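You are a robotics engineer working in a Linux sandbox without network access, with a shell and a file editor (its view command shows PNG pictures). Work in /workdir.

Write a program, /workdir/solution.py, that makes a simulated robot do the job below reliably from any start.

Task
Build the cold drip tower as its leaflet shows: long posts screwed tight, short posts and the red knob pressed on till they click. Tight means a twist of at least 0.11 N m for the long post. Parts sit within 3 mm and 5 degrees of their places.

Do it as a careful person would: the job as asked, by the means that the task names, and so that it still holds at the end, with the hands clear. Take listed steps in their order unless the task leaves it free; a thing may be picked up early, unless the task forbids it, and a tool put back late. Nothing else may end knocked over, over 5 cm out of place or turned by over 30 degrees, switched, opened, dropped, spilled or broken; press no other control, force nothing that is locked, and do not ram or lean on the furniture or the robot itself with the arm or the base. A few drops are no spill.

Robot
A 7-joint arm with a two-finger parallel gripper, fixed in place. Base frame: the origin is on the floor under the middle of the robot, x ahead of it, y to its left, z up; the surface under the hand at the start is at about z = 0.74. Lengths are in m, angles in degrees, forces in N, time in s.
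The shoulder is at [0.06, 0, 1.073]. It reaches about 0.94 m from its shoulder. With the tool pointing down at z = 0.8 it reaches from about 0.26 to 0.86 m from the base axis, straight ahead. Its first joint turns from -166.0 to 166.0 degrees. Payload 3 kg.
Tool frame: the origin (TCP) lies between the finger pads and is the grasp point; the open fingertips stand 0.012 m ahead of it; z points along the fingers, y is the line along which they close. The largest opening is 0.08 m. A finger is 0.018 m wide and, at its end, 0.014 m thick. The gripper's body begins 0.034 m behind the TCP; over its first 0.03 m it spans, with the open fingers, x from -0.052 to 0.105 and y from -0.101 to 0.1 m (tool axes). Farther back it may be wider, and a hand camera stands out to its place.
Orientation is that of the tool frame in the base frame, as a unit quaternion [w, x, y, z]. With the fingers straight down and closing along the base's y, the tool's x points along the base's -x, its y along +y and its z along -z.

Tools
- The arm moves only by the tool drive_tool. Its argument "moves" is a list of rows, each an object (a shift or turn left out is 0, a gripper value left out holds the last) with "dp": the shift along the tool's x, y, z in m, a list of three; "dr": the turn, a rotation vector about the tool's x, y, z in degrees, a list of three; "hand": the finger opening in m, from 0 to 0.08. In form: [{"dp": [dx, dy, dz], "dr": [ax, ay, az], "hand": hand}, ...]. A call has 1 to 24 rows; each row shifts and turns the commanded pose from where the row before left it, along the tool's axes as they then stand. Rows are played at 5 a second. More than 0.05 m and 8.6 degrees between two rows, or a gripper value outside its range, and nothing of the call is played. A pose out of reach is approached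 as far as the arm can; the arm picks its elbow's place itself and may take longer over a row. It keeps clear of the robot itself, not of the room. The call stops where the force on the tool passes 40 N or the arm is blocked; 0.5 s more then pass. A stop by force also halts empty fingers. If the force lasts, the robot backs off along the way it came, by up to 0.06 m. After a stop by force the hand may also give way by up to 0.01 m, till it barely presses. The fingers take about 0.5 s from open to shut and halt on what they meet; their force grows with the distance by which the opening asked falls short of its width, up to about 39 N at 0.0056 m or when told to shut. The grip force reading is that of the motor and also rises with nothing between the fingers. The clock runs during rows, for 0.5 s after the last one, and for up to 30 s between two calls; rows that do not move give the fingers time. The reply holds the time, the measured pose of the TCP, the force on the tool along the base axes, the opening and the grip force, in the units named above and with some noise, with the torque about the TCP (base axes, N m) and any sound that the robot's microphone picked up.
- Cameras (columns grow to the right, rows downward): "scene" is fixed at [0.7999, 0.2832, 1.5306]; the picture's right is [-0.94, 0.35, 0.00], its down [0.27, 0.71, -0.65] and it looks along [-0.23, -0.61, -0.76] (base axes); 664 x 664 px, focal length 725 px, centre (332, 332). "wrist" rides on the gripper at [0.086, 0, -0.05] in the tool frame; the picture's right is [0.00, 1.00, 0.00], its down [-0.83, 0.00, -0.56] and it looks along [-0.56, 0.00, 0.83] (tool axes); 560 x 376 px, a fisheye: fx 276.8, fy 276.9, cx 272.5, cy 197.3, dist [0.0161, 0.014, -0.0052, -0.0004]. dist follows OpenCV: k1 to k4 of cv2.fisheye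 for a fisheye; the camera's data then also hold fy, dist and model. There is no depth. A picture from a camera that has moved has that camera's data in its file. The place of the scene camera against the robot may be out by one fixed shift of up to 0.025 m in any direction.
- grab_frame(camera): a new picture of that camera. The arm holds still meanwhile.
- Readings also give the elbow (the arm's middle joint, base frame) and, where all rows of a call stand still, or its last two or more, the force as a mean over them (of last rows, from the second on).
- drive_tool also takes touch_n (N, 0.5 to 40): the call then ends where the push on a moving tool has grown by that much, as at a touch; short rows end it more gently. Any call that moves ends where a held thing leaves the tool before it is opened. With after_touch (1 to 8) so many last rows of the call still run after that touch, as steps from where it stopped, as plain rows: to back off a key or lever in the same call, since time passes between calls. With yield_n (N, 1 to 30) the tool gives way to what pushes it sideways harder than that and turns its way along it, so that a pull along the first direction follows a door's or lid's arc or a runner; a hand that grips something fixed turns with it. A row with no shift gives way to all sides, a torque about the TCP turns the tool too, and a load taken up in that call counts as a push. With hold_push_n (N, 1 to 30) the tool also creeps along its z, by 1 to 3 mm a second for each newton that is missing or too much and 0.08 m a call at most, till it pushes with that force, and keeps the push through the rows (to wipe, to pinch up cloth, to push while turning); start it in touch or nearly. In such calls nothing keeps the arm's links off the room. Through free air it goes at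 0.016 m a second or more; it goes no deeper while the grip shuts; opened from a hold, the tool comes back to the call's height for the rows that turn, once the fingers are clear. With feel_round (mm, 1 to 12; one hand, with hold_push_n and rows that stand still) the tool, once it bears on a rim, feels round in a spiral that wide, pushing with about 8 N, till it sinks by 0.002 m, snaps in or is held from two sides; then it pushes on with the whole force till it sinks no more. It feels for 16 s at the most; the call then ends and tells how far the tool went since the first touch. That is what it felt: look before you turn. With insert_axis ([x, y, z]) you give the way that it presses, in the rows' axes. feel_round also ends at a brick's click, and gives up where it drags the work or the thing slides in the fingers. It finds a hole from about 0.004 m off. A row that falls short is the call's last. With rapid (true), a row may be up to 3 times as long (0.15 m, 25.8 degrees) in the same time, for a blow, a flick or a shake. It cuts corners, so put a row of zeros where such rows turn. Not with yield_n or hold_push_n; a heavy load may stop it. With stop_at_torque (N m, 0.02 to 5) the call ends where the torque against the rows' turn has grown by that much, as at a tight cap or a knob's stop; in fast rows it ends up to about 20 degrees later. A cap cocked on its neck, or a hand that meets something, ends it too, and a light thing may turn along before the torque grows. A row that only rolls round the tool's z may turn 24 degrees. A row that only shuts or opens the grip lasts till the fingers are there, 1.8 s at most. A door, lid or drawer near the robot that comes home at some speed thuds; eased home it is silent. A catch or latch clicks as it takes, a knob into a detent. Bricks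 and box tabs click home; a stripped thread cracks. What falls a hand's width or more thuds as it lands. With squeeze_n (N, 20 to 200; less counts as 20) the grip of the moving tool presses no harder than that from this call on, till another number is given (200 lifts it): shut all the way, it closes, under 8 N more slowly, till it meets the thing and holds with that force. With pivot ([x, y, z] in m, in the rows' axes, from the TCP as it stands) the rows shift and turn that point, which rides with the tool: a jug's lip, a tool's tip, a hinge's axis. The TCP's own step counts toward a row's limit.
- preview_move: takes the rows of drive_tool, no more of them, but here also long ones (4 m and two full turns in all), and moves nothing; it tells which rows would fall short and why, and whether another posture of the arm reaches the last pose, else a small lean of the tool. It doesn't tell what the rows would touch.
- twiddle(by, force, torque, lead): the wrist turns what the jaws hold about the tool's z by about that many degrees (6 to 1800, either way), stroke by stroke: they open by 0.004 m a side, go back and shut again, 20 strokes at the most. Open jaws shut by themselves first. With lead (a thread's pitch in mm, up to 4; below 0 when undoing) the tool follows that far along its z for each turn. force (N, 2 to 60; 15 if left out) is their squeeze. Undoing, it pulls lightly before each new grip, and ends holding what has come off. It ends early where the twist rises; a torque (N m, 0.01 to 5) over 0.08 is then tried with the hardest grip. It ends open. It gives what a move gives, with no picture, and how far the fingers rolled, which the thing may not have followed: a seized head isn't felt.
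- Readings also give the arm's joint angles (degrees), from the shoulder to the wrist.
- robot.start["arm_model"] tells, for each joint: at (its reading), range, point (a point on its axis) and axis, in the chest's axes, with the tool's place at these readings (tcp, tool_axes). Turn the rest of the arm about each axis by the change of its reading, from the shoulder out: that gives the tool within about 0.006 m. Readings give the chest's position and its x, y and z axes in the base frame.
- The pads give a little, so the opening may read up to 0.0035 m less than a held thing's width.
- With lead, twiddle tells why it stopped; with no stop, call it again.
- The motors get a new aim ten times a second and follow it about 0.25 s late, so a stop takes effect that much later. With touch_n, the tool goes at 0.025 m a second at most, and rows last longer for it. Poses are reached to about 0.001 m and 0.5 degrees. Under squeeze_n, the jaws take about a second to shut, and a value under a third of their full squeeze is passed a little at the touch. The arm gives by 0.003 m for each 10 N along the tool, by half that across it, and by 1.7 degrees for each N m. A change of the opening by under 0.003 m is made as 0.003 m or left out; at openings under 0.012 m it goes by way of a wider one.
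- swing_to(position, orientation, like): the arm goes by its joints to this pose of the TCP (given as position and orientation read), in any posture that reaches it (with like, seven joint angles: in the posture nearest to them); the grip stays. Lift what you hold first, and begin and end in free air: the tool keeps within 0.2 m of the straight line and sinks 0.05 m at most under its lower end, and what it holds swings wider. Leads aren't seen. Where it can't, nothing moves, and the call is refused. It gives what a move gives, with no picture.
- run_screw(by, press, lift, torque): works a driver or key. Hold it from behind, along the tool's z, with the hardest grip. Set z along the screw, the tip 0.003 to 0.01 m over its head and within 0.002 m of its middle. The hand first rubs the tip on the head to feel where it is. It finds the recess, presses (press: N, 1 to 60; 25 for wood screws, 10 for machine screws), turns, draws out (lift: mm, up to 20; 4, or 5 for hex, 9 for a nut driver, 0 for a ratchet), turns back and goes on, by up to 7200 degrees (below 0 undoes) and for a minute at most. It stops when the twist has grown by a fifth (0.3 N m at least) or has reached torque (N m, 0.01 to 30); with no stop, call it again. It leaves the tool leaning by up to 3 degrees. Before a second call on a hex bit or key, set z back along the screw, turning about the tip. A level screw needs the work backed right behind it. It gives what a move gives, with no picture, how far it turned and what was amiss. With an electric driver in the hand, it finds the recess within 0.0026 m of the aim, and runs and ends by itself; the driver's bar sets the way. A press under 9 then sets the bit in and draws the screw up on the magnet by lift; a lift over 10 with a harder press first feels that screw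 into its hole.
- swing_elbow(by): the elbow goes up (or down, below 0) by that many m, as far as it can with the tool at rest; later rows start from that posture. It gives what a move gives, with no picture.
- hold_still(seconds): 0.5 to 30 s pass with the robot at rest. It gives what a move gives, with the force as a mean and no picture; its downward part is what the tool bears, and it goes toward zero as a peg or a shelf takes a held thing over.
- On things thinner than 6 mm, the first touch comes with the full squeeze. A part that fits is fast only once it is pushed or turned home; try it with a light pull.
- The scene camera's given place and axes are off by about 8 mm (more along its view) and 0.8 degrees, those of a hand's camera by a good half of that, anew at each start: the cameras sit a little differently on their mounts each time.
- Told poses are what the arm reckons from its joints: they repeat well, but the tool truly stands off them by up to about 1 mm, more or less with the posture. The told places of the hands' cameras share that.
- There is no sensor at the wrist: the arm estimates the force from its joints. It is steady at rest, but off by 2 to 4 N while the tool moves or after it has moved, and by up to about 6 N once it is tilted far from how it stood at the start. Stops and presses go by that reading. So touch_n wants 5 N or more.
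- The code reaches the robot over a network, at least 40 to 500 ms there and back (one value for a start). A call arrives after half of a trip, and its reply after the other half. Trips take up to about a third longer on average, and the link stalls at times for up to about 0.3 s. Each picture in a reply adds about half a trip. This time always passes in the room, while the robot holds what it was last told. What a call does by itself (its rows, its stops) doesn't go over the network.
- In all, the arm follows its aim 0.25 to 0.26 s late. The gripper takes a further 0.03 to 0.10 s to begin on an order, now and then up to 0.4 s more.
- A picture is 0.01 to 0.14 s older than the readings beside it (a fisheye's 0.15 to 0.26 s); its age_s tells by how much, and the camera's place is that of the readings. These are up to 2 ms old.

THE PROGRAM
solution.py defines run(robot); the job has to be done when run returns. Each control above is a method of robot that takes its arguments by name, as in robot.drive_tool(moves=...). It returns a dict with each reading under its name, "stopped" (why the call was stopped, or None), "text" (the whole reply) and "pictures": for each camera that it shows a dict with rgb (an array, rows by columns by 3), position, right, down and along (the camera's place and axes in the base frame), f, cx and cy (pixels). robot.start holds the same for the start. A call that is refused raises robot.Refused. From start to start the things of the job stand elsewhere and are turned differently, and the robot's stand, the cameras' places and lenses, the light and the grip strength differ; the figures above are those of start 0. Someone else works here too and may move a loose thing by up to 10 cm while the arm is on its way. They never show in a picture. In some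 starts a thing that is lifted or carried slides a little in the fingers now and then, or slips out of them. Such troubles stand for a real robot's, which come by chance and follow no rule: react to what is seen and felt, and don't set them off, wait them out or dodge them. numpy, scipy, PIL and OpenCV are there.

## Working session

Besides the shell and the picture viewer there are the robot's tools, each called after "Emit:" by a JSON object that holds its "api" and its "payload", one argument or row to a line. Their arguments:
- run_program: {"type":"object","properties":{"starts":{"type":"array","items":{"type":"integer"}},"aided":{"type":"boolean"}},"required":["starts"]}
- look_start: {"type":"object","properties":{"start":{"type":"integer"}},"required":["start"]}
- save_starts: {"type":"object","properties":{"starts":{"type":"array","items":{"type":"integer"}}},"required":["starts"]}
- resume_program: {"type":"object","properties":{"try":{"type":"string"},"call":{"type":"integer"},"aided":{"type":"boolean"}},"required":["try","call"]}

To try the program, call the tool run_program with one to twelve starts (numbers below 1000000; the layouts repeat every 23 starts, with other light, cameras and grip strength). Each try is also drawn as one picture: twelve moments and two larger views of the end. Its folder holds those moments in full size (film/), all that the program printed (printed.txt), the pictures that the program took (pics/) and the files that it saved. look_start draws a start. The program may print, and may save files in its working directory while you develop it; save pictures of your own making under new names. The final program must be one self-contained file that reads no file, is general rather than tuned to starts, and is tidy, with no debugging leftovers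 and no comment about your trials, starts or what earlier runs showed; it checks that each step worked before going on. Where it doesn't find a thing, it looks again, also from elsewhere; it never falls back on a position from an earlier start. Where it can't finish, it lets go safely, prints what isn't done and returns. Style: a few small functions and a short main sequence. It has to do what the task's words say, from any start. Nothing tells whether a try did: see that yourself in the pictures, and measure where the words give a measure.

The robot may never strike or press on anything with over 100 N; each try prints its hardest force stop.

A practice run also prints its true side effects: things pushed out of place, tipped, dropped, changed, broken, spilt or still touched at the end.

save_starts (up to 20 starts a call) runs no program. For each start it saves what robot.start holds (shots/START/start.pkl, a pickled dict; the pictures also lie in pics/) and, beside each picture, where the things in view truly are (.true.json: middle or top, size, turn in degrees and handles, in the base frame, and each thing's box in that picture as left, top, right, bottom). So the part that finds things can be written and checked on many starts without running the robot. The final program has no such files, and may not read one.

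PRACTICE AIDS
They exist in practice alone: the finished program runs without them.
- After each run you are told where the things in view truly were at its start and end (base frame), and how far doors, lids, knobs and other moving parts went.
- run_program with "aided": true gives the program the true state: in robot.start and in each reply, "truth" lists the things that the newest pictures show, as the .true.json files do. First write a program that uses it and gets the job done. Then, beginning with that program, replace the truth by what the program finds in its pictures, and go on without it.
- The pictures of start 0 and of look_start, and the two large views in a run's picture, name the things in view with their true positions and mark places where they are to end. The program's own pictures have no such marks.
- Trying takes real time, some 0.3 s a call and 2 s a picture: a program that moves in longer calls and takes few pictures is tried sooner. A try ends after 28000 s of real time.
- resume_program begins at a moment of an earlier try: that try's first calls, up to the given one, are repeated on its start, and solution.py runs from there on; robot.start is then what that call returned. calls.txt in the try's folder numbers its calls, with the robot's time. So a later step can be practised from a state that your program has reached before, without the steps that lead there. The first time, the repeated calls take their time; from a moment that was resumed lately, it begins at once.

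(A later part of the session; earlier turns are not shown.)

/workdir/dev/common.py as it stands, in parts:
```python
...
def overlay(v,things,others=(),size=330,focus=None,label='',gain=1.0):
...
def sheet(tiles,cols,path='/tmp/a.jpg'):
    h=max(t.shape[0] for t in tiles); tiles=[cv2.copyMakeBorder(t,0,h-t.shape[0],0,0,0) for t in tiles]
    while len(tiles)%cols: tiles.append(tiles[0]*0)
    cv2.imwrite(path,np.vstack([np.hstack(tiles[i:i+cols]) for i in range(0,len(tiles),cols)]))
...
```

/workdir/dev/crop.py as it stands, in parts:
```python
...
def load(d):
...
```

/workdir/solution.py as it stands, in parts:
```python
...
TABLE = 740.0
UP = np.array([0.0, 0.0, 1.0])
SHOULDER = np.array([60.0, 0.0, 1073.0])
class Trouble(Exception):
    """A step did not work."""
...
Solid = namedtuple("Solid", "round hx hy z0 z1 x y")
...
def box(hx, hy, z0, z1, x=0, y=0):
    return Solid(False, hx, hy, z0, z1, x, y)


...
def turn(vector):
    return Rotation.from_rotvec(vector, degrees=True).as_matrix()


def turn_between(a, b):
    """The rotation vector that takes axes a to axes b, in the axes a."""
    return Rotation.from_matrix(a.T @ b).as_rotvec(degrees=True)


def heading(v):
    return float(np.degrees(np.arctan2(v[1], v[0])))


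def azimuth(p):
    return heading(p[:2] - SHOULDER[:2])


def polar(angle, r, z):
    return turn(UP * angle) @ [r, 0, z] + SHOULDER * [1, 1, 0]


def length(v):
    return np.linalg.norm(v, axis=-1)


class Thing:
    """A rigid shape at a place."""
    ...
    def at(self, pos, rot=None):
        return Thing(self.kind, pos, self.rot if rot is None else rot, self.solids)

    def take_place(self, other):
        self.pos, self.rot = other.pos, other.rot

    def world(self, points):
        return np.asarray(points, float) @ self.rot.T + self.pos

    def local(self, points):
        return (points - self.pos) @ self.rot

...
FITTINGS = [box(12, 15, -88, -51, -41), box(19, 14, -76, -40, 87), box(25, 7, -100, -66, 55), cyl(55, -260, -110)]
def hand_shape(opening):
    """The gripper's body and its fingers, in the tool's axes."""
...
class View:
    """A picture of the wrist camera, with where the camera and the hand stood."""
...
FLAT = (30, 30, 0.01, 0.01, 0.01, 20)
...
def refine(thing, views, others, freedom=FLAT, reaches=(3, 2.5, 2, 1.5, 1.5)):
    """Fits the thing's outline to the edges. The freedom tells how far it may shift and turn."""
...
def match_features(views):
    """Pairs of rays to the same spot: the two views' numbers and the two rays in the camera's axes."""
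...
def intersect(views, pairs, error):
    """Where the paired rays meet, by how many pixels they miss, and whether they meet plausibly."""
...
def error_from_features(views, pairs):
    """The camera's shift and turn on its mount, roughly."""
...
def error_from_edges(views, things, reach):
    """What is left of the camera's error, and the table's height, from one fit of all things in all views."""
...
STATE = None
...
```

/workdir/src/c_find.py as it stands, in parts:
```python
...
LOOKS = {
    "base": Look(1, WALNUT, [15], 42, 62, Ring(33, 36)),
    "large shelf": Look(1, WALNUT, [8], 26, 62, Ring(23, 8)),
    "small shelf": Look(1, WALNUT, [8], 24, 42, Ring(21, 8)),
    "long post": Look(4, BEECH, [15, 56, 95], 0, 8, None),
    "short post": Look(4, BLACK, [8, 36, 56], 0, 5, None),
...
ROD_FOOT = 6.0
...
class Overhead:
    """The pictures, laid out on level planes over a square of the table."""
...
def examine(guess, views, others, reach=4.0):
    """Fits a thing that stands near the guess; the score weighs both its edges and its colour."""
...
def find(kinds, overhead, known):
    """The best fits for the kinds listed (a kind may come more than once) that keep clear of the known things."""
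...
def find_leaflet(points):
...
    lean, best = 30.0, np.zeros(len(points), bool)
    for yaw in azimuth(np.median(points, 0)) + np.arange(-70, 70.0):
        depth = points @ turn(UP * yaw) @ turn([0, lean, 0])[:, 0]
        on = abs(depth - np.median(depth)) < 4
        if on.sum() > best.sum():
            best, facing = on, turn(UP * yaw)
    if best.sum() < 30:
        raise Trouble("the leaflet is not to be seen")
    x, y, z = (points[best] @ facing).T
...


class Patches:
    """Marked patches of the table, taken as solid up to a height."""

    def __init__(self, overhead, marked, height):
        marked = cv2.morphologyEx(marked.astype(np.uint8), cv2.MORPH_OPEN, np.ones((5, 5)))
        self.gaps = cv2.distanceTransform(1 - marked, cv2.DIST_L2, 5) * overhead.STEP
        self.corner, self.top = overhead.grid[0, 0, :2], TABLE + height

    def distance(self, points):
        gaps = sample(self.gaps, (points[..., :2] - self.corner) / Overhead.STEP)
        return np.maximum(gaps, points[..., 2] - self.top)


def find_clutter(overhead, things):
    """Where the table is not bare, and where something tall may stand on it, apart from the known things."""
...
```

View /tmp/a.jpg

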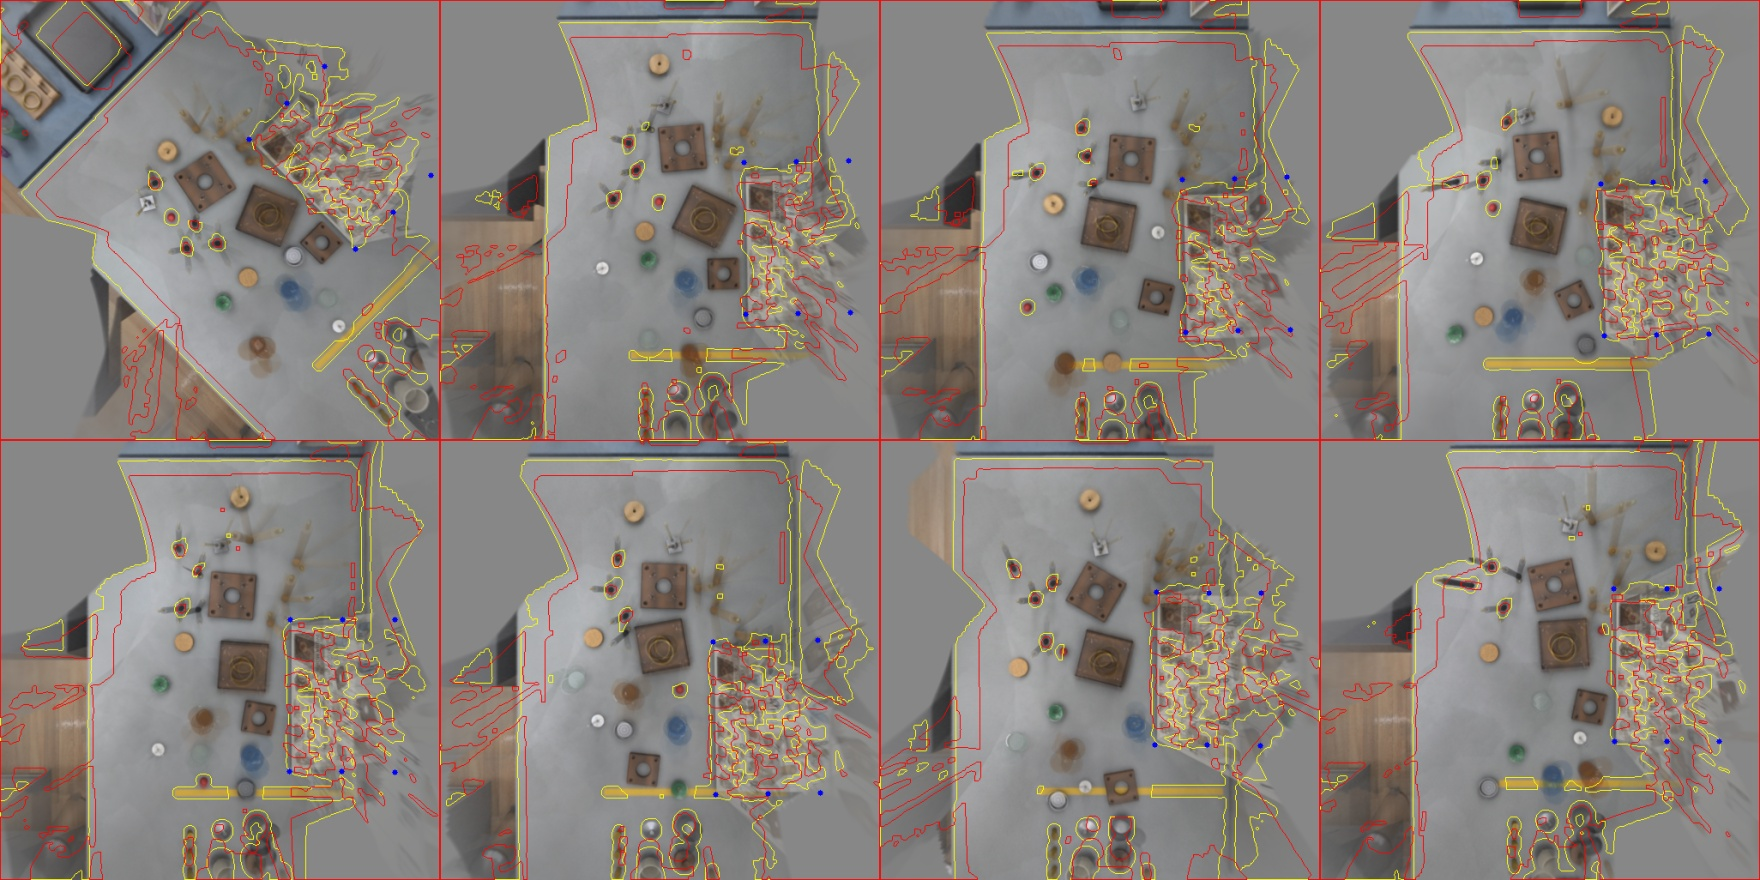

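```bash
cd /workdir && python - <<'EOF'
s=open('/workdir/src/c_find.py').read()
a=s.index("    slope = np.tan(np.radians(lean))"); b=s.index("class Patches")
s=s[:a]+'''    left, right = np.percentile(y, [0.4, 99.6])
    ridge = facing @ [np.median(x + (TABLE + 265 - z) * np.tan(np.radians(lean))), (left + right) / 2, TABLE + 265]
    half = 218 + max(0, 390 - right + left) / 2
    return [Thing("leaflet", ridge, facing @ turn([0, angle, 0]), [box(2, half, -306, 0)]) for angle in (lean, 15, 0)]


'''+s[b:]
s=s.replace('"""The two slopes of the leaflet, which stands like a tent, from the spots printed on its front."""','"""The leaning leaflet and its prop, as a fan of sheets, from the spots printed on its front."""')
open('/workdir/src/c_find.py','w').write(s)
EOF
cat > src/d_arm.py <<'EOF'


# ---------------------------------------------------------------- the arm

Pose = namedtuple("Pose", "pos rot")
DOWN = np.diag([-1.0, 1.0, -1.0])


def frame(yaw, tilt=0.0):
    """Tool axes: pointing down, turned by yaw, then tilted so that the camera's side rises."""
    return turn(UP * yaw) @ DOWN @ turn([0, tilt, 0])


def raised(pose, by):
    return Pose(pose.pos + UP * by, pose.rot)


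def to_coordinates(pose):
    """A pose as azimuth, reach, height, roll and two leans. Straight lines in these suit the arm's joints."""
    angle = azimuth(pose.pos)
    roll, *leans = Rotation.from_matrix(turn(UP * -angle) @ pose.rot @ DOWN).as_euler("zyx", degrees=True)
    return np.r_[angle, length(pose.pos[:2] - SHOULDER[:2]), pose.pos[2], (roll + 135) % 360 - 135, leans]


def from_coordinates(c):
    return Pose(polar(*c[:3]), turn(UP * c[0]) @ Rotation.from_euler("zyx", c[3:], degrees=True).as_matrix() @ DOWN)


def way_between(a, b, step):
    """Poses that lead from a to b, at most a step and 7.5 degrees apart."""
    p, q = to_coordinates(a), to_coordinates(b)
    d = q - p
    shift = length([np.radians(d[0]) * max(p[1], q[1]), d[1], d[2]])
    spin = np.hypot(abs(d[0] + d[3]) + abs(d[0]) / 2, 1.3 * length(d[4:]))
    count = int(max(shift / step, spin / 7.5)) + 1
    return [from_coordinates(p + d * (i + 1) / count) for i in range(count)]


class Arm:
    """The robot, with its latest readings."""

    def __init__(self, robot):
        self.robot, self.camera_errors = robot, []
        self.note(robot.start)

    def note(self, reply):
        w, x, y, z = reply["orientation"]
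        self.pose = Pose(np.array(reply["position"]) * 1000, Rotation.from_quat([x, y, z, w]).as_matrix())
        self.width, self.reply = reply["grip_width"] * 1000, reply

    def call(self, control, **arguments):
        try:
            self.note(getattr(self.robot, control)(**arguments))
        except self.robot.Refused as refusal:
            raise Trouble(f"the robot refused a move ({refusal})") from refusal
        log_call(self, control, arguments)  #DEV

    def follow(self, way, **options):
        """Drives through the poses; tells whether it came to their end."""
        for first in range(0, len(way), 24):
            poses = [self.pose] + way[first:first + 24]
            rows = [{"dp": (a.rot.T @ (b.pos - a.pos) / 1000).round(6).tolist(),
                     "dr": turn_between(a.rot, b.rot).round(3).tolist()} for a, b in zip(poses, poses[1:])]
            self.call("drive_tool", moves=rows, **options)
            if self.reply["stopped"] or length(self.pose.pos - poses[-1].pos) > 8:
                return False
        return True

    def move(self, *poses, step=35.0, still=0):
        """Drives through free air by way of the poses."""
        way = [pose for a, b in zip((self.pose,) + poses, poses) for pose in way_between(a, b, step)]
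        if not self.follow(way + way[-1:] * still):
            raise Trouble(f"the arm did not get through ({self.reply['stopped'] or 'out of reach'})")

    def feel_to(self, pose, force=6.0):
        """Goes slowly toward the pose, and stops at a touch."""
        self.follow(way_between(self.pose, pose, 2.0), touch_n=force)

    def jaws(self, opening):
        self.call("drive_tool", moves=[{"hand": float(np.clip(opening, 0, 80)) / 1000}, {}])

    def look(self):
        view = View(self.robot.grab_frame(camera="wrist")["pictures"]["wrist"], *self.pose, self.width)
        for error in self.camera_errors:
            view.correct(error)
        log_view(view)  #DEV
        return view


# ---------------------------------------------------------------- keeping clear

def skin(solids, spacing):
    """Points on the faces of the solids."""
    points = []
    for s in solids:
        spans = [np.linspace(-1, 1, int(size / spacing) + 2) for size in (2 * s.hx, 2 * s.hy, s.z1 - s.z0)]
        p = np.array([p for p in product(*spans) if max(map(abs, p)) == 1])
        if s.round:
            p[:, :2] *= (abs(p[:, :2]).max(1) / (length(p[:, :2]) + 1e-9))[:, None]
        points.append(p * [s.hx, s.hy, (s.z1 - s.z0) / 2] + [s.x, s.y, (s.z0 + s.z1) / 2])
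    return np.vstack(points)


def hand_points(opening):
    solids = hand_shape(opening)
    return np.vstack([skin(solids[:2] + FITTINGS, 17), skin(solids[2:], 9)])


def wrist_place(pose):
    flange = pose.pos - 210 * pose.rot[:, 2]
    outward = np.cross(pose.rot[:, 2], np.cross(flange - SHOULDER, pose.rot[:, 2]))
    return flange - 88 * outward / length(outward)


def reachable(pose):
    return 230 < length(wrist_place(pose) - SHOULDER) < 706 and -106 < to_coordinates(pose)[3] < 196


def clearance(poses, points, obstacles):
    """For each pose, the least gap between the obstacles and the points (in the tool's axes) or the forearm."""
    hands = np.array([points @ pose.rot.T + pose.pos for pose in poses])
    wrists = np.array([wrist_place(pose) for pose in poses])[:, None]
    forearms = wrists + np.linspace(0, 0.5, 7)[:, None] * (SHOULDER + UP * 100 - wrists)
    gaps = np.full(len(poses), 99.0)
    for obstacle in obstacles:
        gaps = np.minimum(gaps, obstacle.distance(forearms).min(1) - 75)
        near = obstacle.distance(hands[:, ::12]).min(1) < 90
        if near.any():
            gaps[near] = np.minimum(gaps[near], obstacle.distance(hands[near]).min(1))
    return gaps


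def best_pose(poses, points, obstacles, least, roll=45.0):
    """Of the poses that the hand can come down to, the one with most room, least lean and a roll near the given one."""
    poses = [p for p in poses if reachable(p) and reachable(raised(p, 70))
             and (points @ p.rot[2]).min() + p.pos[2] > TABLE - 2]
    if not poses:
        return None
    gaps = np.min([clearance([raised(p, by) for p in poses], points, obstacles) for by in (0, 30, 70, 130)], 0)
    c = np.array([to_coordinates(p) for p in poses])
    merit = np.minimum(gaps, 16) - 0.012 * abs(c[:, 3] - roll) - 0.15 * length(c[:, 4:]) - 100 * (gaps < least)
    best_pose.gap = gaps[merit.argmax()]  #DEV
    return poses[merit.argmax()] if gaps.max() >= least else None


def within_reach(pose):
    """The pose, drawn toward the robot as far as it takes."""
    c = to_coordinates(pose)
    while length(wrist_place(from_coordinates(c)) - SHOULDER) > 704:
        c[1] -= 4
    return from_coordinates(c)


def route(start, goal, points, obstacles):
    """Up, across and down: the lowest such way that leaves room."""
    best = None
    for z in np.arange(max(start.pos[2], goal.pos[2]), max(start.pos[2] + 1, TABLE + 480), 20):
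        a, b = (within_reach(raised(p, z - p.pos[2])) for p in (start, goal))
        across = [a] + [within_reach(p) for p in way_between(a, b, 30)]
        gap = clearance(across, points, obstacles).min()
        if best is None or gap > best[0]:
            best = gap, across + [goal]
        if gap > 22:
            break
    return best[1]
EOF
cat > src/e_job.py <<'EOF'


# ---------------------------------------------------------------- the work place

# Where each kind is held: the height of the grasp point above its foot, and its width there.
GRIPS = {
    "coaster": (15.5, 54.6), "carafe": (36, 54), "collar": (18, 46), "long post": (97, 22),
    "large shelf": (14, 43.6), "amber glass": (48, 54.2), "filter": (45, 7.8), "spreader": (19, 54.2),
    "short post": (58, 15.2), "small shelf": (14, 24.8), "blue glass": (48, 58), "rod": (66, 7.4),
    "lid": (19, 57.8), "knob": (15, 20),
}

# Survey poses: azimuth from the middle of the work, reach, height, roll and tilt.
SURVEY = [(-32, 510, 1000, 0, 15), (0, 540, 1000, 0, 15), (30, 540, 1000, 0, 15), (15, 620, 980, 90, 0),
          (30, 700, 1000, 180, 34), (10, 680, 980, 180, 34), (-10, 680, 980, 180, 34), (-30, 700, 1000, 180, 34),
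          (-10, 620, 980, 90, 0)]


def grasp_poses(part, tilts):
    """Tool poses that hold a standing part. A shelf is held between its hole and an edge."""
    height, width = GRIPS[part.kind]
    if part.solids[0].round:
        spots = [(part.pos, azimuth(part.pos) + roll) for roll in range(-105, 196, 15)]
    else:
        out = [0, part.solids[0].hx - width / 2, 0]
        spots = [(part.world(turn(UP * side) @ out), heading(part.rot[:, 0]) + side + flip)
                 for side in (0, 90, 180, 270) for flip in (0, 180)]
    return [Pose(spot + UP * max(height, 1.5 + abs(frame(0, tilt)[2]) @ [9, 0, 12]), frame(yaw, tilt))
            for (spot, yaw), tilt in product(spots, tilts)]


def opening_for(part):
    return min(80, GRIPS[part.kind][1] + 22)


class Bench:
    """What stands where, and what the hand holds."""

    def __init__(self, robot):
        self.arm = Arm(robot)
        self.loose, self.tower, self.fixed = [], [], []
        self.held = self.grip = self.cover = None
        self.table = TABLE
        scene = robot.start["pictures"]["scene"]
        eye, along = np.array(scene["position"]) * 1000, np.array(scene["along"])
        self.middle = azimuth(eye + along * (TABLE - eye[2]) / along[2])

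    def others(self, part=None):
        return [t for t in self.loose + self.tower if t is not part and t is not self.held]

    def obstacles(self, part=None):
        return self.others(part) + self.fixed

    def carried(self):
        """Where the held part is."""
        pos, rot = self.arm.pose
        return self.grip.at(pos + rot @ self.grip.pos, rot @ self.grip.rot)

    def tool_for(self, place):
        """The tool pose that brings the held part to the place."""
        rot = place.rot @ self.grip.rot.T
        return Pose(place.pos - rot @ self.grip.pos, rot)

    def travel(self, goal):
        points = hand_points(self.arm.width)
        if self.held:
            points = np.vstack([points, self.grip.world(skin(self.grip.solids, 9))])
        self.arm.move(*route(self.arm.pose, goal, points, self.obstacles()), still=2)
        if abs(self.arm.reply["joint angles"][2]) > 25:
            self.arm.call("swing_elbow", by=0.3)


def survey(bench):
    """Looks over the table, learns how the camera sits, and finds the parts and what is in the way."""
    views = []
    for angle, r, z, roll, tilt in SURVEY:
        bench.arm.move(Pose(polar(bench.middle + angle, r, z), frame(bench.middle + angle + roll, tilt)), still=3)
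        views.append(bench.arm.look())

    def correct(error):
        bench.arm.camera_errors.append(error)
        for view in views:
            view.correct(error)

    pairs = match_features(views)
    correct(error_from_features(views, pairs))
    overhead = Overhead(views, polar(bench.middle, 600, 0), 620)
    fits = find([kind for kind, look in LOOKS.items() for _ in range(look.count)], overhead, [])
    things = [fit.thing for fit in fits]
    for reach in (2.5, 2, 1.5, 1.5):
        correct(error_from_edges(views, [t for t in things if t.kind != "rod"], reach))
    log("survey", [(f.thing.kind, round(f.score, 2), f.thing.pos.round(1).tolist()) for f in fits], np.sum(bench.arm.camera_errors, 0))  #DEV
    bench.tower = [t for t in things if t.kind == "base"]
    bench.loose = [t for t in things if t.kind != "base"]
    bench.table = bench.tower[0].pos[2]
    points, miss, sound = intersect(views, pairs, np.zeros(6))
    rod = next(t for t in things if t.kind == "rod")
    stand = examine(Thing("stand", np.r_[rod.pos[:2], bench.table]), views, things, 1.5).thing
    rod.pos[2] = bench.table + ROD_FOOT
    bench.cover, clutter = find_clutter(overhead, things + [stand])
    bench.loose.append(stand)
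    bench.fixed = find_leaflet(points[sound & (abs(miss) < 0.6) & (points[:, 2] > TABLE + 15)])


# ---------------------------------------------------------------- taking and putting

def choose_grasp(bench, part, tilts, least):
    return best_pose(grasp_poses(part, tilts), hand_points(opening_for(part)), bench.obstacles(part), least)


def take(bench, part, pose):
    """Looks at the part once more, grips it and lifts it."""
    arm = bench.arm
    log("take", part.kind, to_coordinates(pose), best_pose.gap)  #DEV
    bench.travel(raised(pose, 60))
    arm.jaws(opening_for(part))
    fit = examine(part, [arm.look()], bench.others(part), 6)
    log("  seen", fit.score, fit.thing.pos - part.pos)  #DEV
    pose = Pose(fit.thing.world(part.local(pose.pos)), fit.thing.rot @ part.rot.T @ pose.rot)
    part.take_place(fit.thing)
    pose = raised(pose, TABLE - bench.table)
    arm.move(raised(pose, 25), step=20)
    arm.follow(way_between(arm.pose, pose, 5.0), touch_n=8)
    log("  at", arm.pose.pos - pose.pos, turn_between(pose.rot, arm.pose.rot))  #DEV
    arm.jaws(0)
    if abs(arm.width - GRIPS[part.kind][1] + 1.5) > 6:
        raise Trouble(f"the {part.kind} is not between the fingers")
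    pos, rot = raised(arm.pose, bench.table - TABLE)
    bench.held, bench.grip = part, part.at((part.pos - pos) @ rot, rot.T @ part.rot)
    if part.solids[0].round:
        bench.grip.pos[1] = 0
    arm.move(raised(arm.pose, 50), step=15)


def measure_grip(bench):
    """Finds in a picture how the held part sits between the fingers."""
    view, (pos, rot) = bench.arm.look(), bench.arm.pose
    fit = refine(bench.carried(), [view], [], (3, 3, 3, 3, 3, 3), (8, 6, 4, 3, 2, 2))
    seen = fit.thing.at((fit.thing.pos - pos) @ rot, rot.T @ fit.thing.rot)
    log("  grip", round(fit.score, 2), fit.count, bench.grip.pos, "->", seen.pos, bench.grip.rot @ turn_between(bench.grip.rot, seen.rot))  #DEV
    return seen


def bring(bench, place, above):
    """Carries the held part to just above the place; gives the place as it is then turned."""
    turns = range(0, 360, 15 if place.solids[0].round else 90)
    places = [place.at(place.pos, place.rot @ turn(UP * angle)) for angle in turns]
    poses = [bench.tool_for(p) for p in places]
    pose = best_pose(poses, hand_points(bench.arm.width + 6), bench.obstacles(), -6)
    if pose is None:
        raise Trouble(f"the hand cannot bring the {place.kind} to its place")
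    log("bring", to_coordinates(pose), best_pose.gap)  #DEV
    bench.travel(raised(pose, above))
    return place.at(place.pos, pose.rot @ bench.grip.rot)


def let_go(bench, by=14):
    arm = bench.arm
    bench.held.take_place(bench.carried())
    arm.jaws(max(arm.width + by, 12.5))
    bench.held = None
    arm.move(raised(arm.pose, 20), step=7)
    arm.move(raised(arm.pose, 40), step=20, still=2)


def free_spot(bench, part):
    """A bare place on the table where the hand has room, even once the tower stands."""
    spots = np.array([polar(bench.middle + a, r, TABLE + 10) for a in range(-50, 51, 2) for r in range(400, 720, 15)])
    room = np.min([bench.cover.distance(spots) + 20] + [t.distance(spots) for t in bench.obstacles(part)]
                  + [length(spots - bench.tower[0].pos) - 130], 0) - part.radius
    merit = np.minimum(room, 75) - 0.03 * length(spots - part.pos)
    return np.r_[spots[merit.argmax(), :2], TABLE]


def ferry(bench, part):
    """Moves a part that the upright hand cannot take to where it can."""
    pose = choose_grasp(bench, part, (0, 10, 20, 30, 40, 48), 3)
    if pose is None:
        raise Trouble(f"the hand cannot get at the {part.kind}")
    take(bench, part, pose)
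    place = bring(bench, part.at(free_spot(bench, part)), 25)
    measure_grip(bench)
    bench.arm.feel_to(raised(bench.tool_for(place), -4))
    let_go(bench)
    part.pos[2], part.rot = bench.table, turn(UP * heading(part.rot[:, 0]))
    fit = examine(part, [bench.arm.look()], bench.others(part), 9)
    log("  ferried", fit.score, fit.thing.pos - part.pos)  #DEV
    part.take_place(fit.thing)
EOF
sed -i 's/"stand": Look(1,/"stand": Look(0,/' src/c_find.py
cat > dev/log.py <<'EOF'

import pickle as _pk, time as _tm
np.set_printoptions(suppress=True, linewidth=200, precision=1)
_S = dict(n=0, calls=0, bench=None, t0=_tm.time())
def log(*a):
    with open('log.txt', 'a') as f: print(*[round(float(x), 2) if isinstance(x, (float, np.floating)) else x for x in a], file=f)
def log_call(arm, control, args):
    _S['calls'] += 1; r = arm.reply
    with open('full.txt', 'a') as f: print('#', _S['calls'], control, {k: (len(v) if k == 'moves' else v) for k, v in args.items()}, '\n', r['text'], file=f)
    if r['stopped'] or control != 'drive_tool' or len(args) > 1 or 'hand' in args['moves'][0] or 'sound' in r['text']:
        log('    #%d t%.0f' % (_S['calls'], r['time_s']), control[:5], {k: (len(v) if k == 'moves' else v) for k, v in args.items()}, arm.pose.pos, 'F', r['wrist_force'], 'w', arm.width, (r['stopped'] or '')[:150], {k: v for k, v in r.items() if 'sound' in k or 'hear' in k} or '')
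def _th(ts): return [(t.kind, t.pos.copy(), t.rot.copy()) for t in ts]
def log_view(v):
    _S['calls'] += 1; b = _S['bench']
    d = dict(rgb=cv2.imencode('.png', v.rgb)[1], focal=v.focal, centre=v.centre, lens=v.lens, eye=v.eye, axes=v.axes, tool=(v.hand.pos, v.hand.rot), width=b.arm.width,
             loose=_th(t for t in b.loose if t is not b.held), tower=_th(b.tower), held=_th([b.carried()] if b.held else []))
    _pk.dump(d, open('v%03d.pk' % _S['n'], 'wb')); log('    view', _S['n']); _S['n'] += 1
def save_state(b, tag):
    d = dict(loose=_th(b.loose), tower=_th(b.tower), fixed=[(t.kind, t.pos, t.rot, [tuple(s) for s in t.solids]) for t in b.fixed if isinstance(t, Thing)], table=b.table, middle=b.middle, errors=b.arm.camera_errors,
             cover=(np.packbits(b.cover.gaps == 0), b.cover.gaps.shape, b.cover.corner), calls=_S['calls'], extra={k: v for k, v in vars(b).items() if isinstance(v, (float, int))})
    _pk.dump(d, open('s%03d.st' % _S['calls'], 'wb')); log('== STATE call', _S['calls'], tag, 'real %.0f' % (_tm.time() - _S['t0']))
def load_state(b, blob):
    import base64, zlib
    d = _pk.loads(zlib.decompress(base64.b64decode(blob)))
    b.loose, b.tower = [Thing(*t) for t in d['loose']], [Thing(*t) for t in d['tower']]
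    b.fixed = [Thing(k, p, r, [Solid(*s) for s in ss]) for k, p, r, ss in d['fixed']]
    b.table, b.middle, b.arm.camera_errors = d['table'], d['middle'], d['errors']; vars(b).update(d['extra'])
    bits, shape, corner = d['cover']; c = b.cover = Patches.__new__(Patches)
    c.gaps = cv2.distanceTransform(1 - np.unpackbits(bits)[:shape[0] * shape[1]].reshape(shape), cv2.DIST_L2, 5) * 2.5; c.corner, c.top = corner, TABLE + 20
    _S['calls'] = d['calls']
EOF
cat > dev/build.py <<'EOF'
"""build.py final | build.py main.py [state file]"""
import sys, glob, base64, zlib
src=''.join(open(f).read() for f in sorted(glob.glob('/workdir/src/[a-y]_*.py')))
if sys.argv[1]=='final':
    src=''.join(l for l in src.splitlines(True) if '#DEV' not in l)
else:
    src+=open('/workdir/dev/log.py').read()
    src+='STATE = %r\n'%(base64.b64encode(zlib.compress(open(sys.argv[2],'rb').read())) if len(sys.argv)>2 else None)
    if sys.argv[1]!='dev': src+=open(sys.argv[1]).read()
compile(src,'solution.py','exec'); open('/workdir/solution.py','w').write(src); print(src.count('\n'),'lines')
EOF
cat > dev/m1.py <<'EOF'
def put(bench, kind, carrier, offset, above=25):
    arm = bench.arm
    save_state(bench, kind)
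    parts = [t for t in bench.loose if t.kind == kind]
    part = next((p for p in parts if choose_grasp(bench, p, (0,), 4)), parts[0])
    if not choose_grasp(bench, part, (0,), 4): ferry(bench, part)
    take(bench, part, choose_grasp(bench, part, (0,), 4))
    c = next(t for t in bench.tower if t.kind == carrier)
    place = bring(bench, Thing(kind, c.world(offset) + UP * (TABLE - bench.table), bench.tower[0].rot), above)
    measure_grip(bench)
    arm.move(raised(bench.tool_for(place), above - 8), step=4)
    log('  hover', bench.carried().pos - place.pos)
    arm.feel_to(raised(bench.tool_for(place), -8))
    log('  down', bench.carried().pos - place.pos)
    if kind == 'long post':
        arm.follow([arm.pose] * 5, hold_push_n=8, feel_round=5); log(arm.reply['text']); log('  felt', bench.carried().pos - place.pos)
        arm.call('twiddle', by=1440, force=15, torque=0.15, lead=1.5); log(arm.reply['text']); log('  screwed', bench.carried().pos - place.pos)
    let_go(bench)
    bench.loose.remove(part); bench.tower.append(part)
    part.take_place(place.at(place.pos - UP * (TABLE - bench.table)))
    fit = refine(part, [arm.look()], bench.others(part), FLAT, (6, 4, 3, 2, 2))
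    log('  placed', fit.score, fit.thing.pos - part.pos); part.take_place(fit.thing)
def run(robot):
    bench = _S['bench'] = Bench(robot); arm = bench.arm
    survey(bench)
    spot = free_spot(bench, bench.loose[0])
    bench.travel(Pose(spot + UP * 30, frame(azimuth(spot)))); arm.look(); arm.jaws(0); arm.look()
    arm.feel_to(raised(arm.pose, -26)); arm.call('hold_still', seconds=1.0); log(arm.reply['text']); arm.look()
    arm.move(raised(arm.pose, 40))
    put(bench, 'coaster', 'base', (0, 0, 22), 30)
    put(bench, 'carafe', 'base', (0, 0, 30))
    put(bench, 'collar', 'carafe', (0, 0, 54))
    put(bench, 'long post', 'base', (51, 51, 22))
    save_state(bench, 'end')
EOF
python dev/build.py dev/m1.py
```

```text
1013 lines
```

Emit:
{"api": "run_program", "payload": {
  "starts": [0],
  "aided": true
}}

```text
start 0: the program ran to its end; ended at 274 s after 104 calls; force stops 0; side effects: none; picture: runs/008_start0/film.png
truly, at the start (base frame, m): drip tower base middle [0.671, -0.379, 0.758], turned -158.0 degrees; cork coaster middle [0.617, -0.199, 0.744], turned 122.0 degrees; glass carafe middle [0.845, -0.137, 0.77], turned 42.0 degrees; carafe collar middle [0.544, -0.128, 0.748], turned 129.0 degrees; large shelf middle [0.491, -0.478, 0.75], turned -124.0 degrees; amber grounds glass middle [0.644, -0.005, 0.768], turned -137.0 degrees; filter disc middle [0.881, -0.058, 0.761], turned -140.0 degrees; spreader dish middle [0.749, -0.262, 0.747], turned -50.0 degrees; small shelf middle [0.831, -0.301, 0.745], turned -135.0 degrees; blue water glass middle [0.736, -0.166, 0.768], turned -129.0 degrees; valve rod middle [0.324, -0.416, 0.781], turned -105.0 degrees; water glass lid middle [0.383, -0.567, 0.747], turned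 8.0 degrees; long post middle [0.622, -0.538, 0.799], turned 71.0 degrees; long post middle [0.594, -0.578, 0.799], turned 49.0 degrees; long post middle [0.539, -0.619, 0.799], turned 23.0 degrees; long post middle [0.466, -0.632, 0.799], turned 49.0 degrees
truly, at the end (base frame, m): drip tower base middle [0.671, -0.378, 0.758], turned -157.0 degrees; cork coaster middle [0.671, -0.377, 0.766], turned 115.0 degrees; glass carafe middle [0.67, -0.378, 0.8], turned -103.0 degrees; carafe collar middle [0.671, -0.377, 0.831], turned 107.0 degrees; large shelf middle [0.491, -0.478, 0.75], turned -124.0 degrees; amber grounds glass middle [0.644, -0.005, 0.768], turned -137.0 degrees; filter disc middle [0.881, -0.058, 0.761], turned -140.0 degrees; spreader dish middle [0.749, -0.262, 0.747], turned -50.0 degrees; small shelf middle [0.831, -0.301, 0.745], turned -135.0 degrees; blue water glass middle [0.736, -0.166, 0.768], turned -129.0 degrees; valve rod middle [0.324, -0.416, 0.781], turned -105.0 degrees; water glass lid middle [0.383, -0.567, 0.747], turned 8.0 degrees; long post middle [0.622, -0.538, 0.799], turned 71.0 degrees; long post middle [0.594, -0.578, 0.799], turned 49.0 degrees; long post middle [0.698, -0.311, 0.822], turned 96.0 degrees; short post middle [0.528, -0.299, 0.779], turned 73.0 degrees
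```

```bash
cd /workdir
cut -c1-420 runs/008_start0/log.txt; tail -3 runs/008_start0/calls.txt | cut -c1-200
```

```text
    view 0
    view 1
    view 2
    view 3
    view 4
    view 5
    view 6
    view 7
    view 8
survey [('coaster', 0.7, [617.1, -199.0, 738.5]), ('small shelf', 0.67, [831.5, -300.4, 738.5]), ('knob', 0.66, [392.6, -374.0, 738.5]), ('short post', 0.66, [460.8, -357.8, 738.5]), ('long post', 0.64, [465.3, -632.8, 738.5]), ('large shelf', 0.64, [491.1, -478.0, 738.5]), ('long post', 0.64, [539.2, -619.0, 738.5]), ('filter', 0.63, [882.6, -57.0, 738.5]), ('short post', 0.63, [528.1, -298.3, 738.5]), ('long post',
    view 9
    #21 t59 drive {'moves': 2} [ 422.9 -166.8  771.1] F [-1.5, -2.7, 0.0] w 0.0  
    view 10
    #23 t63 drive {'moves': 14, 'touch_n': 6.0} [ 422.8 -167.2  752.4] F [-1.1, -1.6, 3.1] w 0.0 stopped in row 12: the force on the tool changed by as much as was asked; the commanded pose now lies on the row's line, as far along as the tool got 
    #24 t65 hold_ {'seconds': 1.0} [ 422.8 -167.2  752.5] F [-0.2, -2.3, 1.1] w 0.0  
time_s: 64.8
position: [0.4228, -0.1672, 0.7525]
orientation: [-0.002, 0.212, 0.977, 0.001]
wrist_force: [-0.2, -2.3, 1.1]
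mean force: [-0.28, -2.23, 1.07]
moment: [0.16, 0.1, -0.04]
grip_width: 0.0
finger_force: 30.0
joint angles: [-49.8, 24.2, 16.1, 149.8, -42.4, 9.7, 31.5]
elbow: [0.2079, -0.1391, 1.3291]
chest position: [-0.0, 0.0, 1.073]
chest axes: [[1.0, 0.0, 0.0], [0.0, 1.0, 0.0], [0.0, 0.0, 1.0]]
    view 11
== STATE call 26 coaster real 49
take coaster [-19.7 591.6 754.   45.    0.   -0. ] 23.71
    #28 t71 swing {'by': 0.3} [ 617.2 -198.6  814.1] F [0.0, -1.8, -0.8] w 0.0  
    #29 t73 drive {'moves': 2} [ 617.2 -198.7  814.1] F [0.0, -2.0, -0.6] w 76.4  
    view 12
  seen 0.6 [ 0.2  0.2 -0. ]
    #32 t76 drive {'moves': 5, 'touch_n': 8} [ 617.1 -199.5  756.4] F [-1.3, -1.7, 0.6] w 76.4  
  at [-0.2 -0.7  0.9] [-0.  -0.4 -0.3]
    #33 t78 drive {'moves': 2} [ 617.  -199.6  756.5] F [-0.2, -2.3, 0.4] w 53.2  
bring [-31.9 718.9 778.5  49.6   0.2   0.1] -3.31
    view 13
  grip 0.69 192 [-0.6  0.  16.5] -> [-0.3  1.3 17. ] [-0.8  0.9  0. ]
  hover [ 0.2 -0.1 22.2]
    #38 t87 drive {'moves': 16, 'touch_n': 6.0} [ 670.5 -379.6  788.9] F [-0.5, -2.0, 0.0] w 53.2 stopped in row 9: the force on the tool changed by as much as was asked; the commanded pose now lies on the row's line, as far along as the tool got 
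  down [-0.1 -0.1 10.4]
    #39 t89 drive {'moves': 2} [ 670.8 -378.6  788.7] F [-1.0, -2.4, -0.4] w 67.2  
    view 14
  placed 0.0 [0. 0. 0.]
== STATE call 42 carafe real 66
take carafe [ -9.8 797.4 774.5 164.8  -9.7  -2.6] 23.58
    #44 t100 swing {'by': 0.3} [ 846.  -136.7  835.1] F [-0.1, -2.2, -0.6] w 67.2  
    #45 t101 drive {'moves': 2} [ 845.9 -136.7  834.7] F [-0.2, -2.2, -0.6] w 76.2  
    view 15
  seen 0.3 [-3.6 -0.4  0. ]
    #48 t104 drive {'moves': 5, 'touch_n': 8} [ 842.  -136.3  777.2] F [0.1, -1.5, -0.5] w 76.2  
  at [-0.1  0.3  1.2] [-0.1  0.1 -0.3]
    #49 t106 drive {'moves': 2} [ 841.9 -136.5  777.2] F [0.3, -1.3, -0.7] w 53.5  
bring [  9.4 685.3 777.2  41.5   7.7  -6.4] 47.09
    view 16
  grip 0.36 387 [-6.3  0.  36.7] -> [-3.8  0.7 35.9] [-0.  -0.4 -0. ]
    #53 t117 drive {'moves': 15, 'touch_n': 6.0} [736.2 111.4 776.9] F [-1.2, -3.1, 1.2] w 53.5 stopped in row 15: the force on the tool changed by as much as was asked; the commanded pose now lies on the row's line, as far along as the tool got 
    #54 t118 drive {'moves': 2} [736.2 111.4 776.9] F [-1.0, -2.9, 0.8] w 67.5  
    view 17
  ferried 0.3 [-1.7  0.2 -0. ]
take carafe [  9.4 683.5 774.5  45.    0.   -0. ] 24.52
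    #59 t126 drive {'moves': 2} [734.1 112.1 833.7] F [-0.9, -1.2, -1.3] w 75.5  
    view 18
  seen 0.27 [-0.1  0.  -0. ]
    #62 t129 drive {'moves': 5, 'touch_n': 8} [734.2 110.8 776.2] F [-0.4, 0.0, -1.5] w 75.5  
  at [-0.  -0.8  0.2] [-0.1  0.4  0.4]
    #63 t131 drive {'moves': 2} [734.1 111.  775.7] F [-0.3, -0.1, -1.8] w 53.8  
bring [-31.8 718.8 805.7  48.1   0.2  -0.3] 19.14
    view 19
  grip 0.3 334 [-0.8  0.  35.7] -> [ 2.6 -0.2 34.3] [1.3 0.  0. ]
  hover [ 0.   0.1 16.8]
    #68 t143 drive {'moves': 13, 'touch_n': 6.0} [ 672.2 -378.7  807.4] F [1.5, -1.2, -1.9] w 53.8 stopped in row 12: the force on the tool changed by as much as was asked; the commanded pose now lies on the row's line, as far along as the tool got 
  down [1.9 0.6 1.7]
    #69 t145 drive {'moves': 2} [ 670.6 -379.6  807.2] F [-0.9, -1.6, -1.3] w 67.8  
    view 20
  placed 0.22 [0.1 0.  0. ]
== STATE call 72 collar real 106
take collar [-14.7 500.8 756.5  45.    0.   -0. ] 72.62
    #74 t154 drive {'moves': 2} [ 546.  -127.   815.3] F [-1.5, -1.0, -0.5] w 67.8  
    view 21
  seen 0.57 [0.1 0.6 0. ]
    #77 t157 drive {'moves': 6, 'touch_n': 8} [ 544.8 -126.2  757.3] F [0.1, -3.1, -0.9] w 67.8  
  at [ 0.2  0.1 -0.7] [-0.2 -0.2 -0.1]
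    #78 t159 drive {'moves': 2} [ 544.9 -126.2  757.5] F [0.0, -2.9, -0.5] w 44.4  
bring [-31.8 719.5 841.5  39.2  -0.2   0.2] 3.22
    view 22
  grip 0.7 175 [ 0.4  0.  17.5] -> [ 1.1  1.2 18.1] [-0.1  0.2 -0. ]
  hover [ 0.1  0.5 16.5]
    #83 t170 drive {'moves': 13, 'touch_n': 6.0} [ 672.2 -379.   841.6] F [0.1, -1.0, -0.1] w 44.4 stopped in row 12: the force on the tool changed by as much as was asked; the commanded pose now lies on the row's line, as far along as the tool got 
  down [0.6 0.1 0.1]
    #84 t171 drive {'moves': 2} [ 671.4 -378.5  841.5] F [0.1, -0.6, -1.4] w 58.4  
    view 23
  placed 0.68 [-0.7  1.   0. ]
== STATE call 87 long post real 126
take long post [-57.4 751.5 835.5  45.    0.   -0. ] 34.66
    #89 t181 drive {'moves': 2} [ 463.9 -631.9  893.7] F [0.6, -2.3, -1.3] w 44.4  
    view 24
  seen 0.7 [-0.   0.9 -0. ]
    #92 t184 drive {'moves': 5, 'touch_n': 8} [ 465.7 -631.8  836.8] F [0.2, -1.0, 0.7] w 44.4  
  at [ 0.4  0.1 -0.2] [ 0.2 -0.4  0.4]
    #93 t186 drive {'moves': 2} [ 464.9 -631.2  837. ] F [0.1, -0.8, 1.2] w 22.0  
bring [-26.1 711.6 859.   50.4  -0.1   0.4] 26.07
    view 25
  grip 0.64 219 [ 0.  0. 97.] -> [ 0.7  1.2 98.6] [-0.4  1.3  0. ]
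  hover [-0.  -0.6 16.9]
    #98 t197 drive {'moves': 13, 'touch_n': 6.0} [ 699.3 -313.3  861.9] F [-1.1, -1.1, -0.5] w 22.0 stopped in row 10: the force on the tool changed by as much as was asked; the commanded pose now lies on the row's line, as far along as the tool got 
  down [ 0.4 -0.2  2.9]
    #99 t201 drive {'moves': 5, 'hold_push_n': 8, 'feel_round': 5} [ 698.7 -311.1  861.9] F [-1.8, 1.5, 1.0] w 22.0 stopped in row 5: it sank and bears again, or is held from two sides; the commanded pose is now the measured one 
time_s: 201.1
position: [0.6987, -0.3111, 0.8619]
orientation: [0.004, -0.211, 0.978, 0.001]
wrist_force: [-1.8, 1.5, 1.0]
mean force: [-1.12, -0.97, 6.68]
moment: [0.0, -0.01, -0.05]
grip_width: 0.022
finger_force: 38.7
joint angles: [-26.5, 42.3, 0.6, 87.5, 0.0, 49.9, -50.4]
elbow: [0.305, -0.1219, 1.2511]
joints allow a turn about the tool's z of: [190.0, -180.0]
the tool went since the first touch: [-0.0007, 0.0019, 0.0]
chest position: [-0.0, 0.0001, 1.073]
chest axes: [[1.0, 0.0, 0.0], [0.0, 1.0, -0.0001], [0.0, 0.0001, 1.0]]
stopped in row 5: it sank and bears again, or is held from two sides; the commanded pose is now the measured one
  felt [0.1 2.1 2.9]
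    #100 t269 twidd {'by': 1440, 'force': 15, 'torque': 0.15, 'lead': 1.5} [ 698.4 -311.8  860. ] F [-1.2, -1.0, -0.8] w 34.9 the twist at the wrist rose to the torque asked for 
time_s: 269.1
position: [0.6984, -0.3118, 0.86]
orientation: [0.007, 0.695, 0.719, 0.002]
wrist_force: [-1.2, -1.0, -0.8]
mean force: [-1.11, -1.16, -0.78]
moment: [0.04, 0.07, 0.12]
grip_width: 0.0349
finger_force: 0.0
joint angles: [-11.2, 44.0, -18.3, 87.7, 16.3, 50.1, 53.1]
elbow: [0.325, -0.0791, 1.2459]
chest position: [-0.0, 0.0, 1.073]
chest axes: [[1.0, 0.0, 0.0], [0.0, 1.0, 0.0], [0.0, 0.0, 1.0]]
fingers rolled: 1022.0
strokes: 8
stopped: the twist at the wrist rose to the torque asked for
  screwed [0.4 0.3 1. ]
    #101 t270 drive {'moves': 2} [ 698.4 -311.8  860. ] F [-1.1, -1.1, -0.8] w 48.9  
    view 26
  placed 0.69 [-0.8  2.1  0. ]
== STATE call 104 end real 208
102 271.9 s drive_tool
103 273.7 s drive_tool
104 274.1 s grab_frame
```

View /workdir/runs/008_start0/film.png

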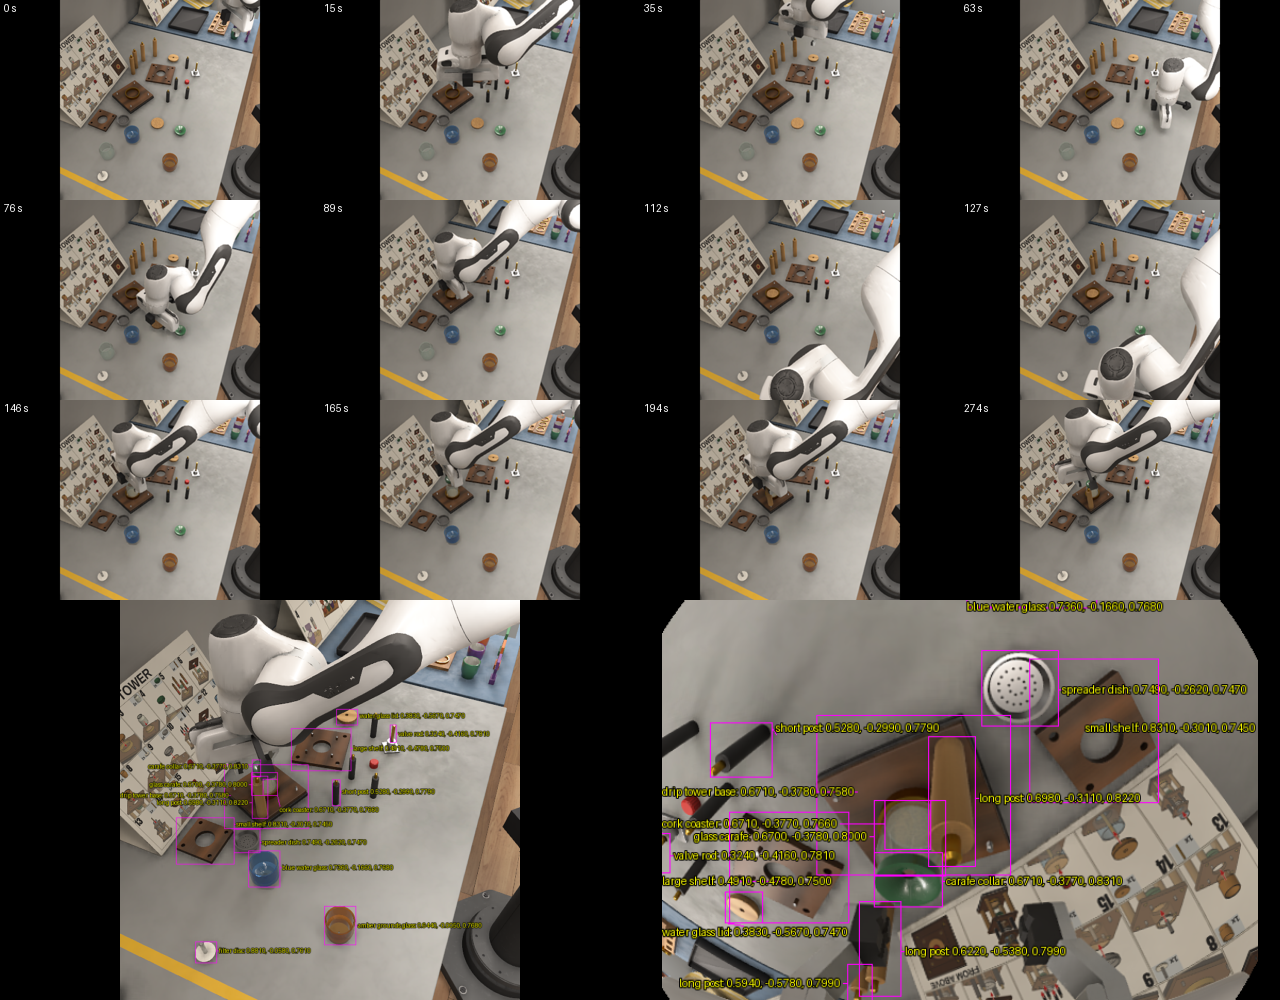

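```bash
cd /workdir && cat >> dev/common.py <<'EOF'
def load_view(d,n):
    r=pickle.load(open(f'{d}/v{n:03d}.pk','rb'))
    pic=dict(rgb=cv2.imdecode(r['rgb'],1),f=r['focal'][0],fy=r['focal'][1],cx=r['centre'][0],cy=r['centre'][1],dist=r['lens'][:-1][::-1],position=r['eye']/1000,right=r['axes'][:,0],down=r['axes'][:,1],along=r['axes'][:,2])
    v=View(pic,*r['tool'],r['width'])
    for k in ('loose','tower','held'): setattr(v,k,[Thing(*t) for t in r[k]])
    return v
def rundir(a): return sorted(glob.glob(f'/workdir/runs/*{a}'))[-1]
EOF
cat > dev/v.py <<'EOF'
"""v.py run cols size view[r]... (r: raw, no overlay)"""
from common import *
d=rundir(sys.argv[1]); tiles=[]
for a in sys.argv[4:]:
    v=load_view(d,int(a.rstrip('r'))); T=v.loose+v.tower+v.held
    tiles.append(overlay(v,[] if 'r' in a else T,T,int(sys.argv[3]),label=a))
sheet(tiles,int(sys.argv[2]))
EOF
python dev/v.py 008_start0 2 840 13 15r 19r 22
```

```text
(no output)
```

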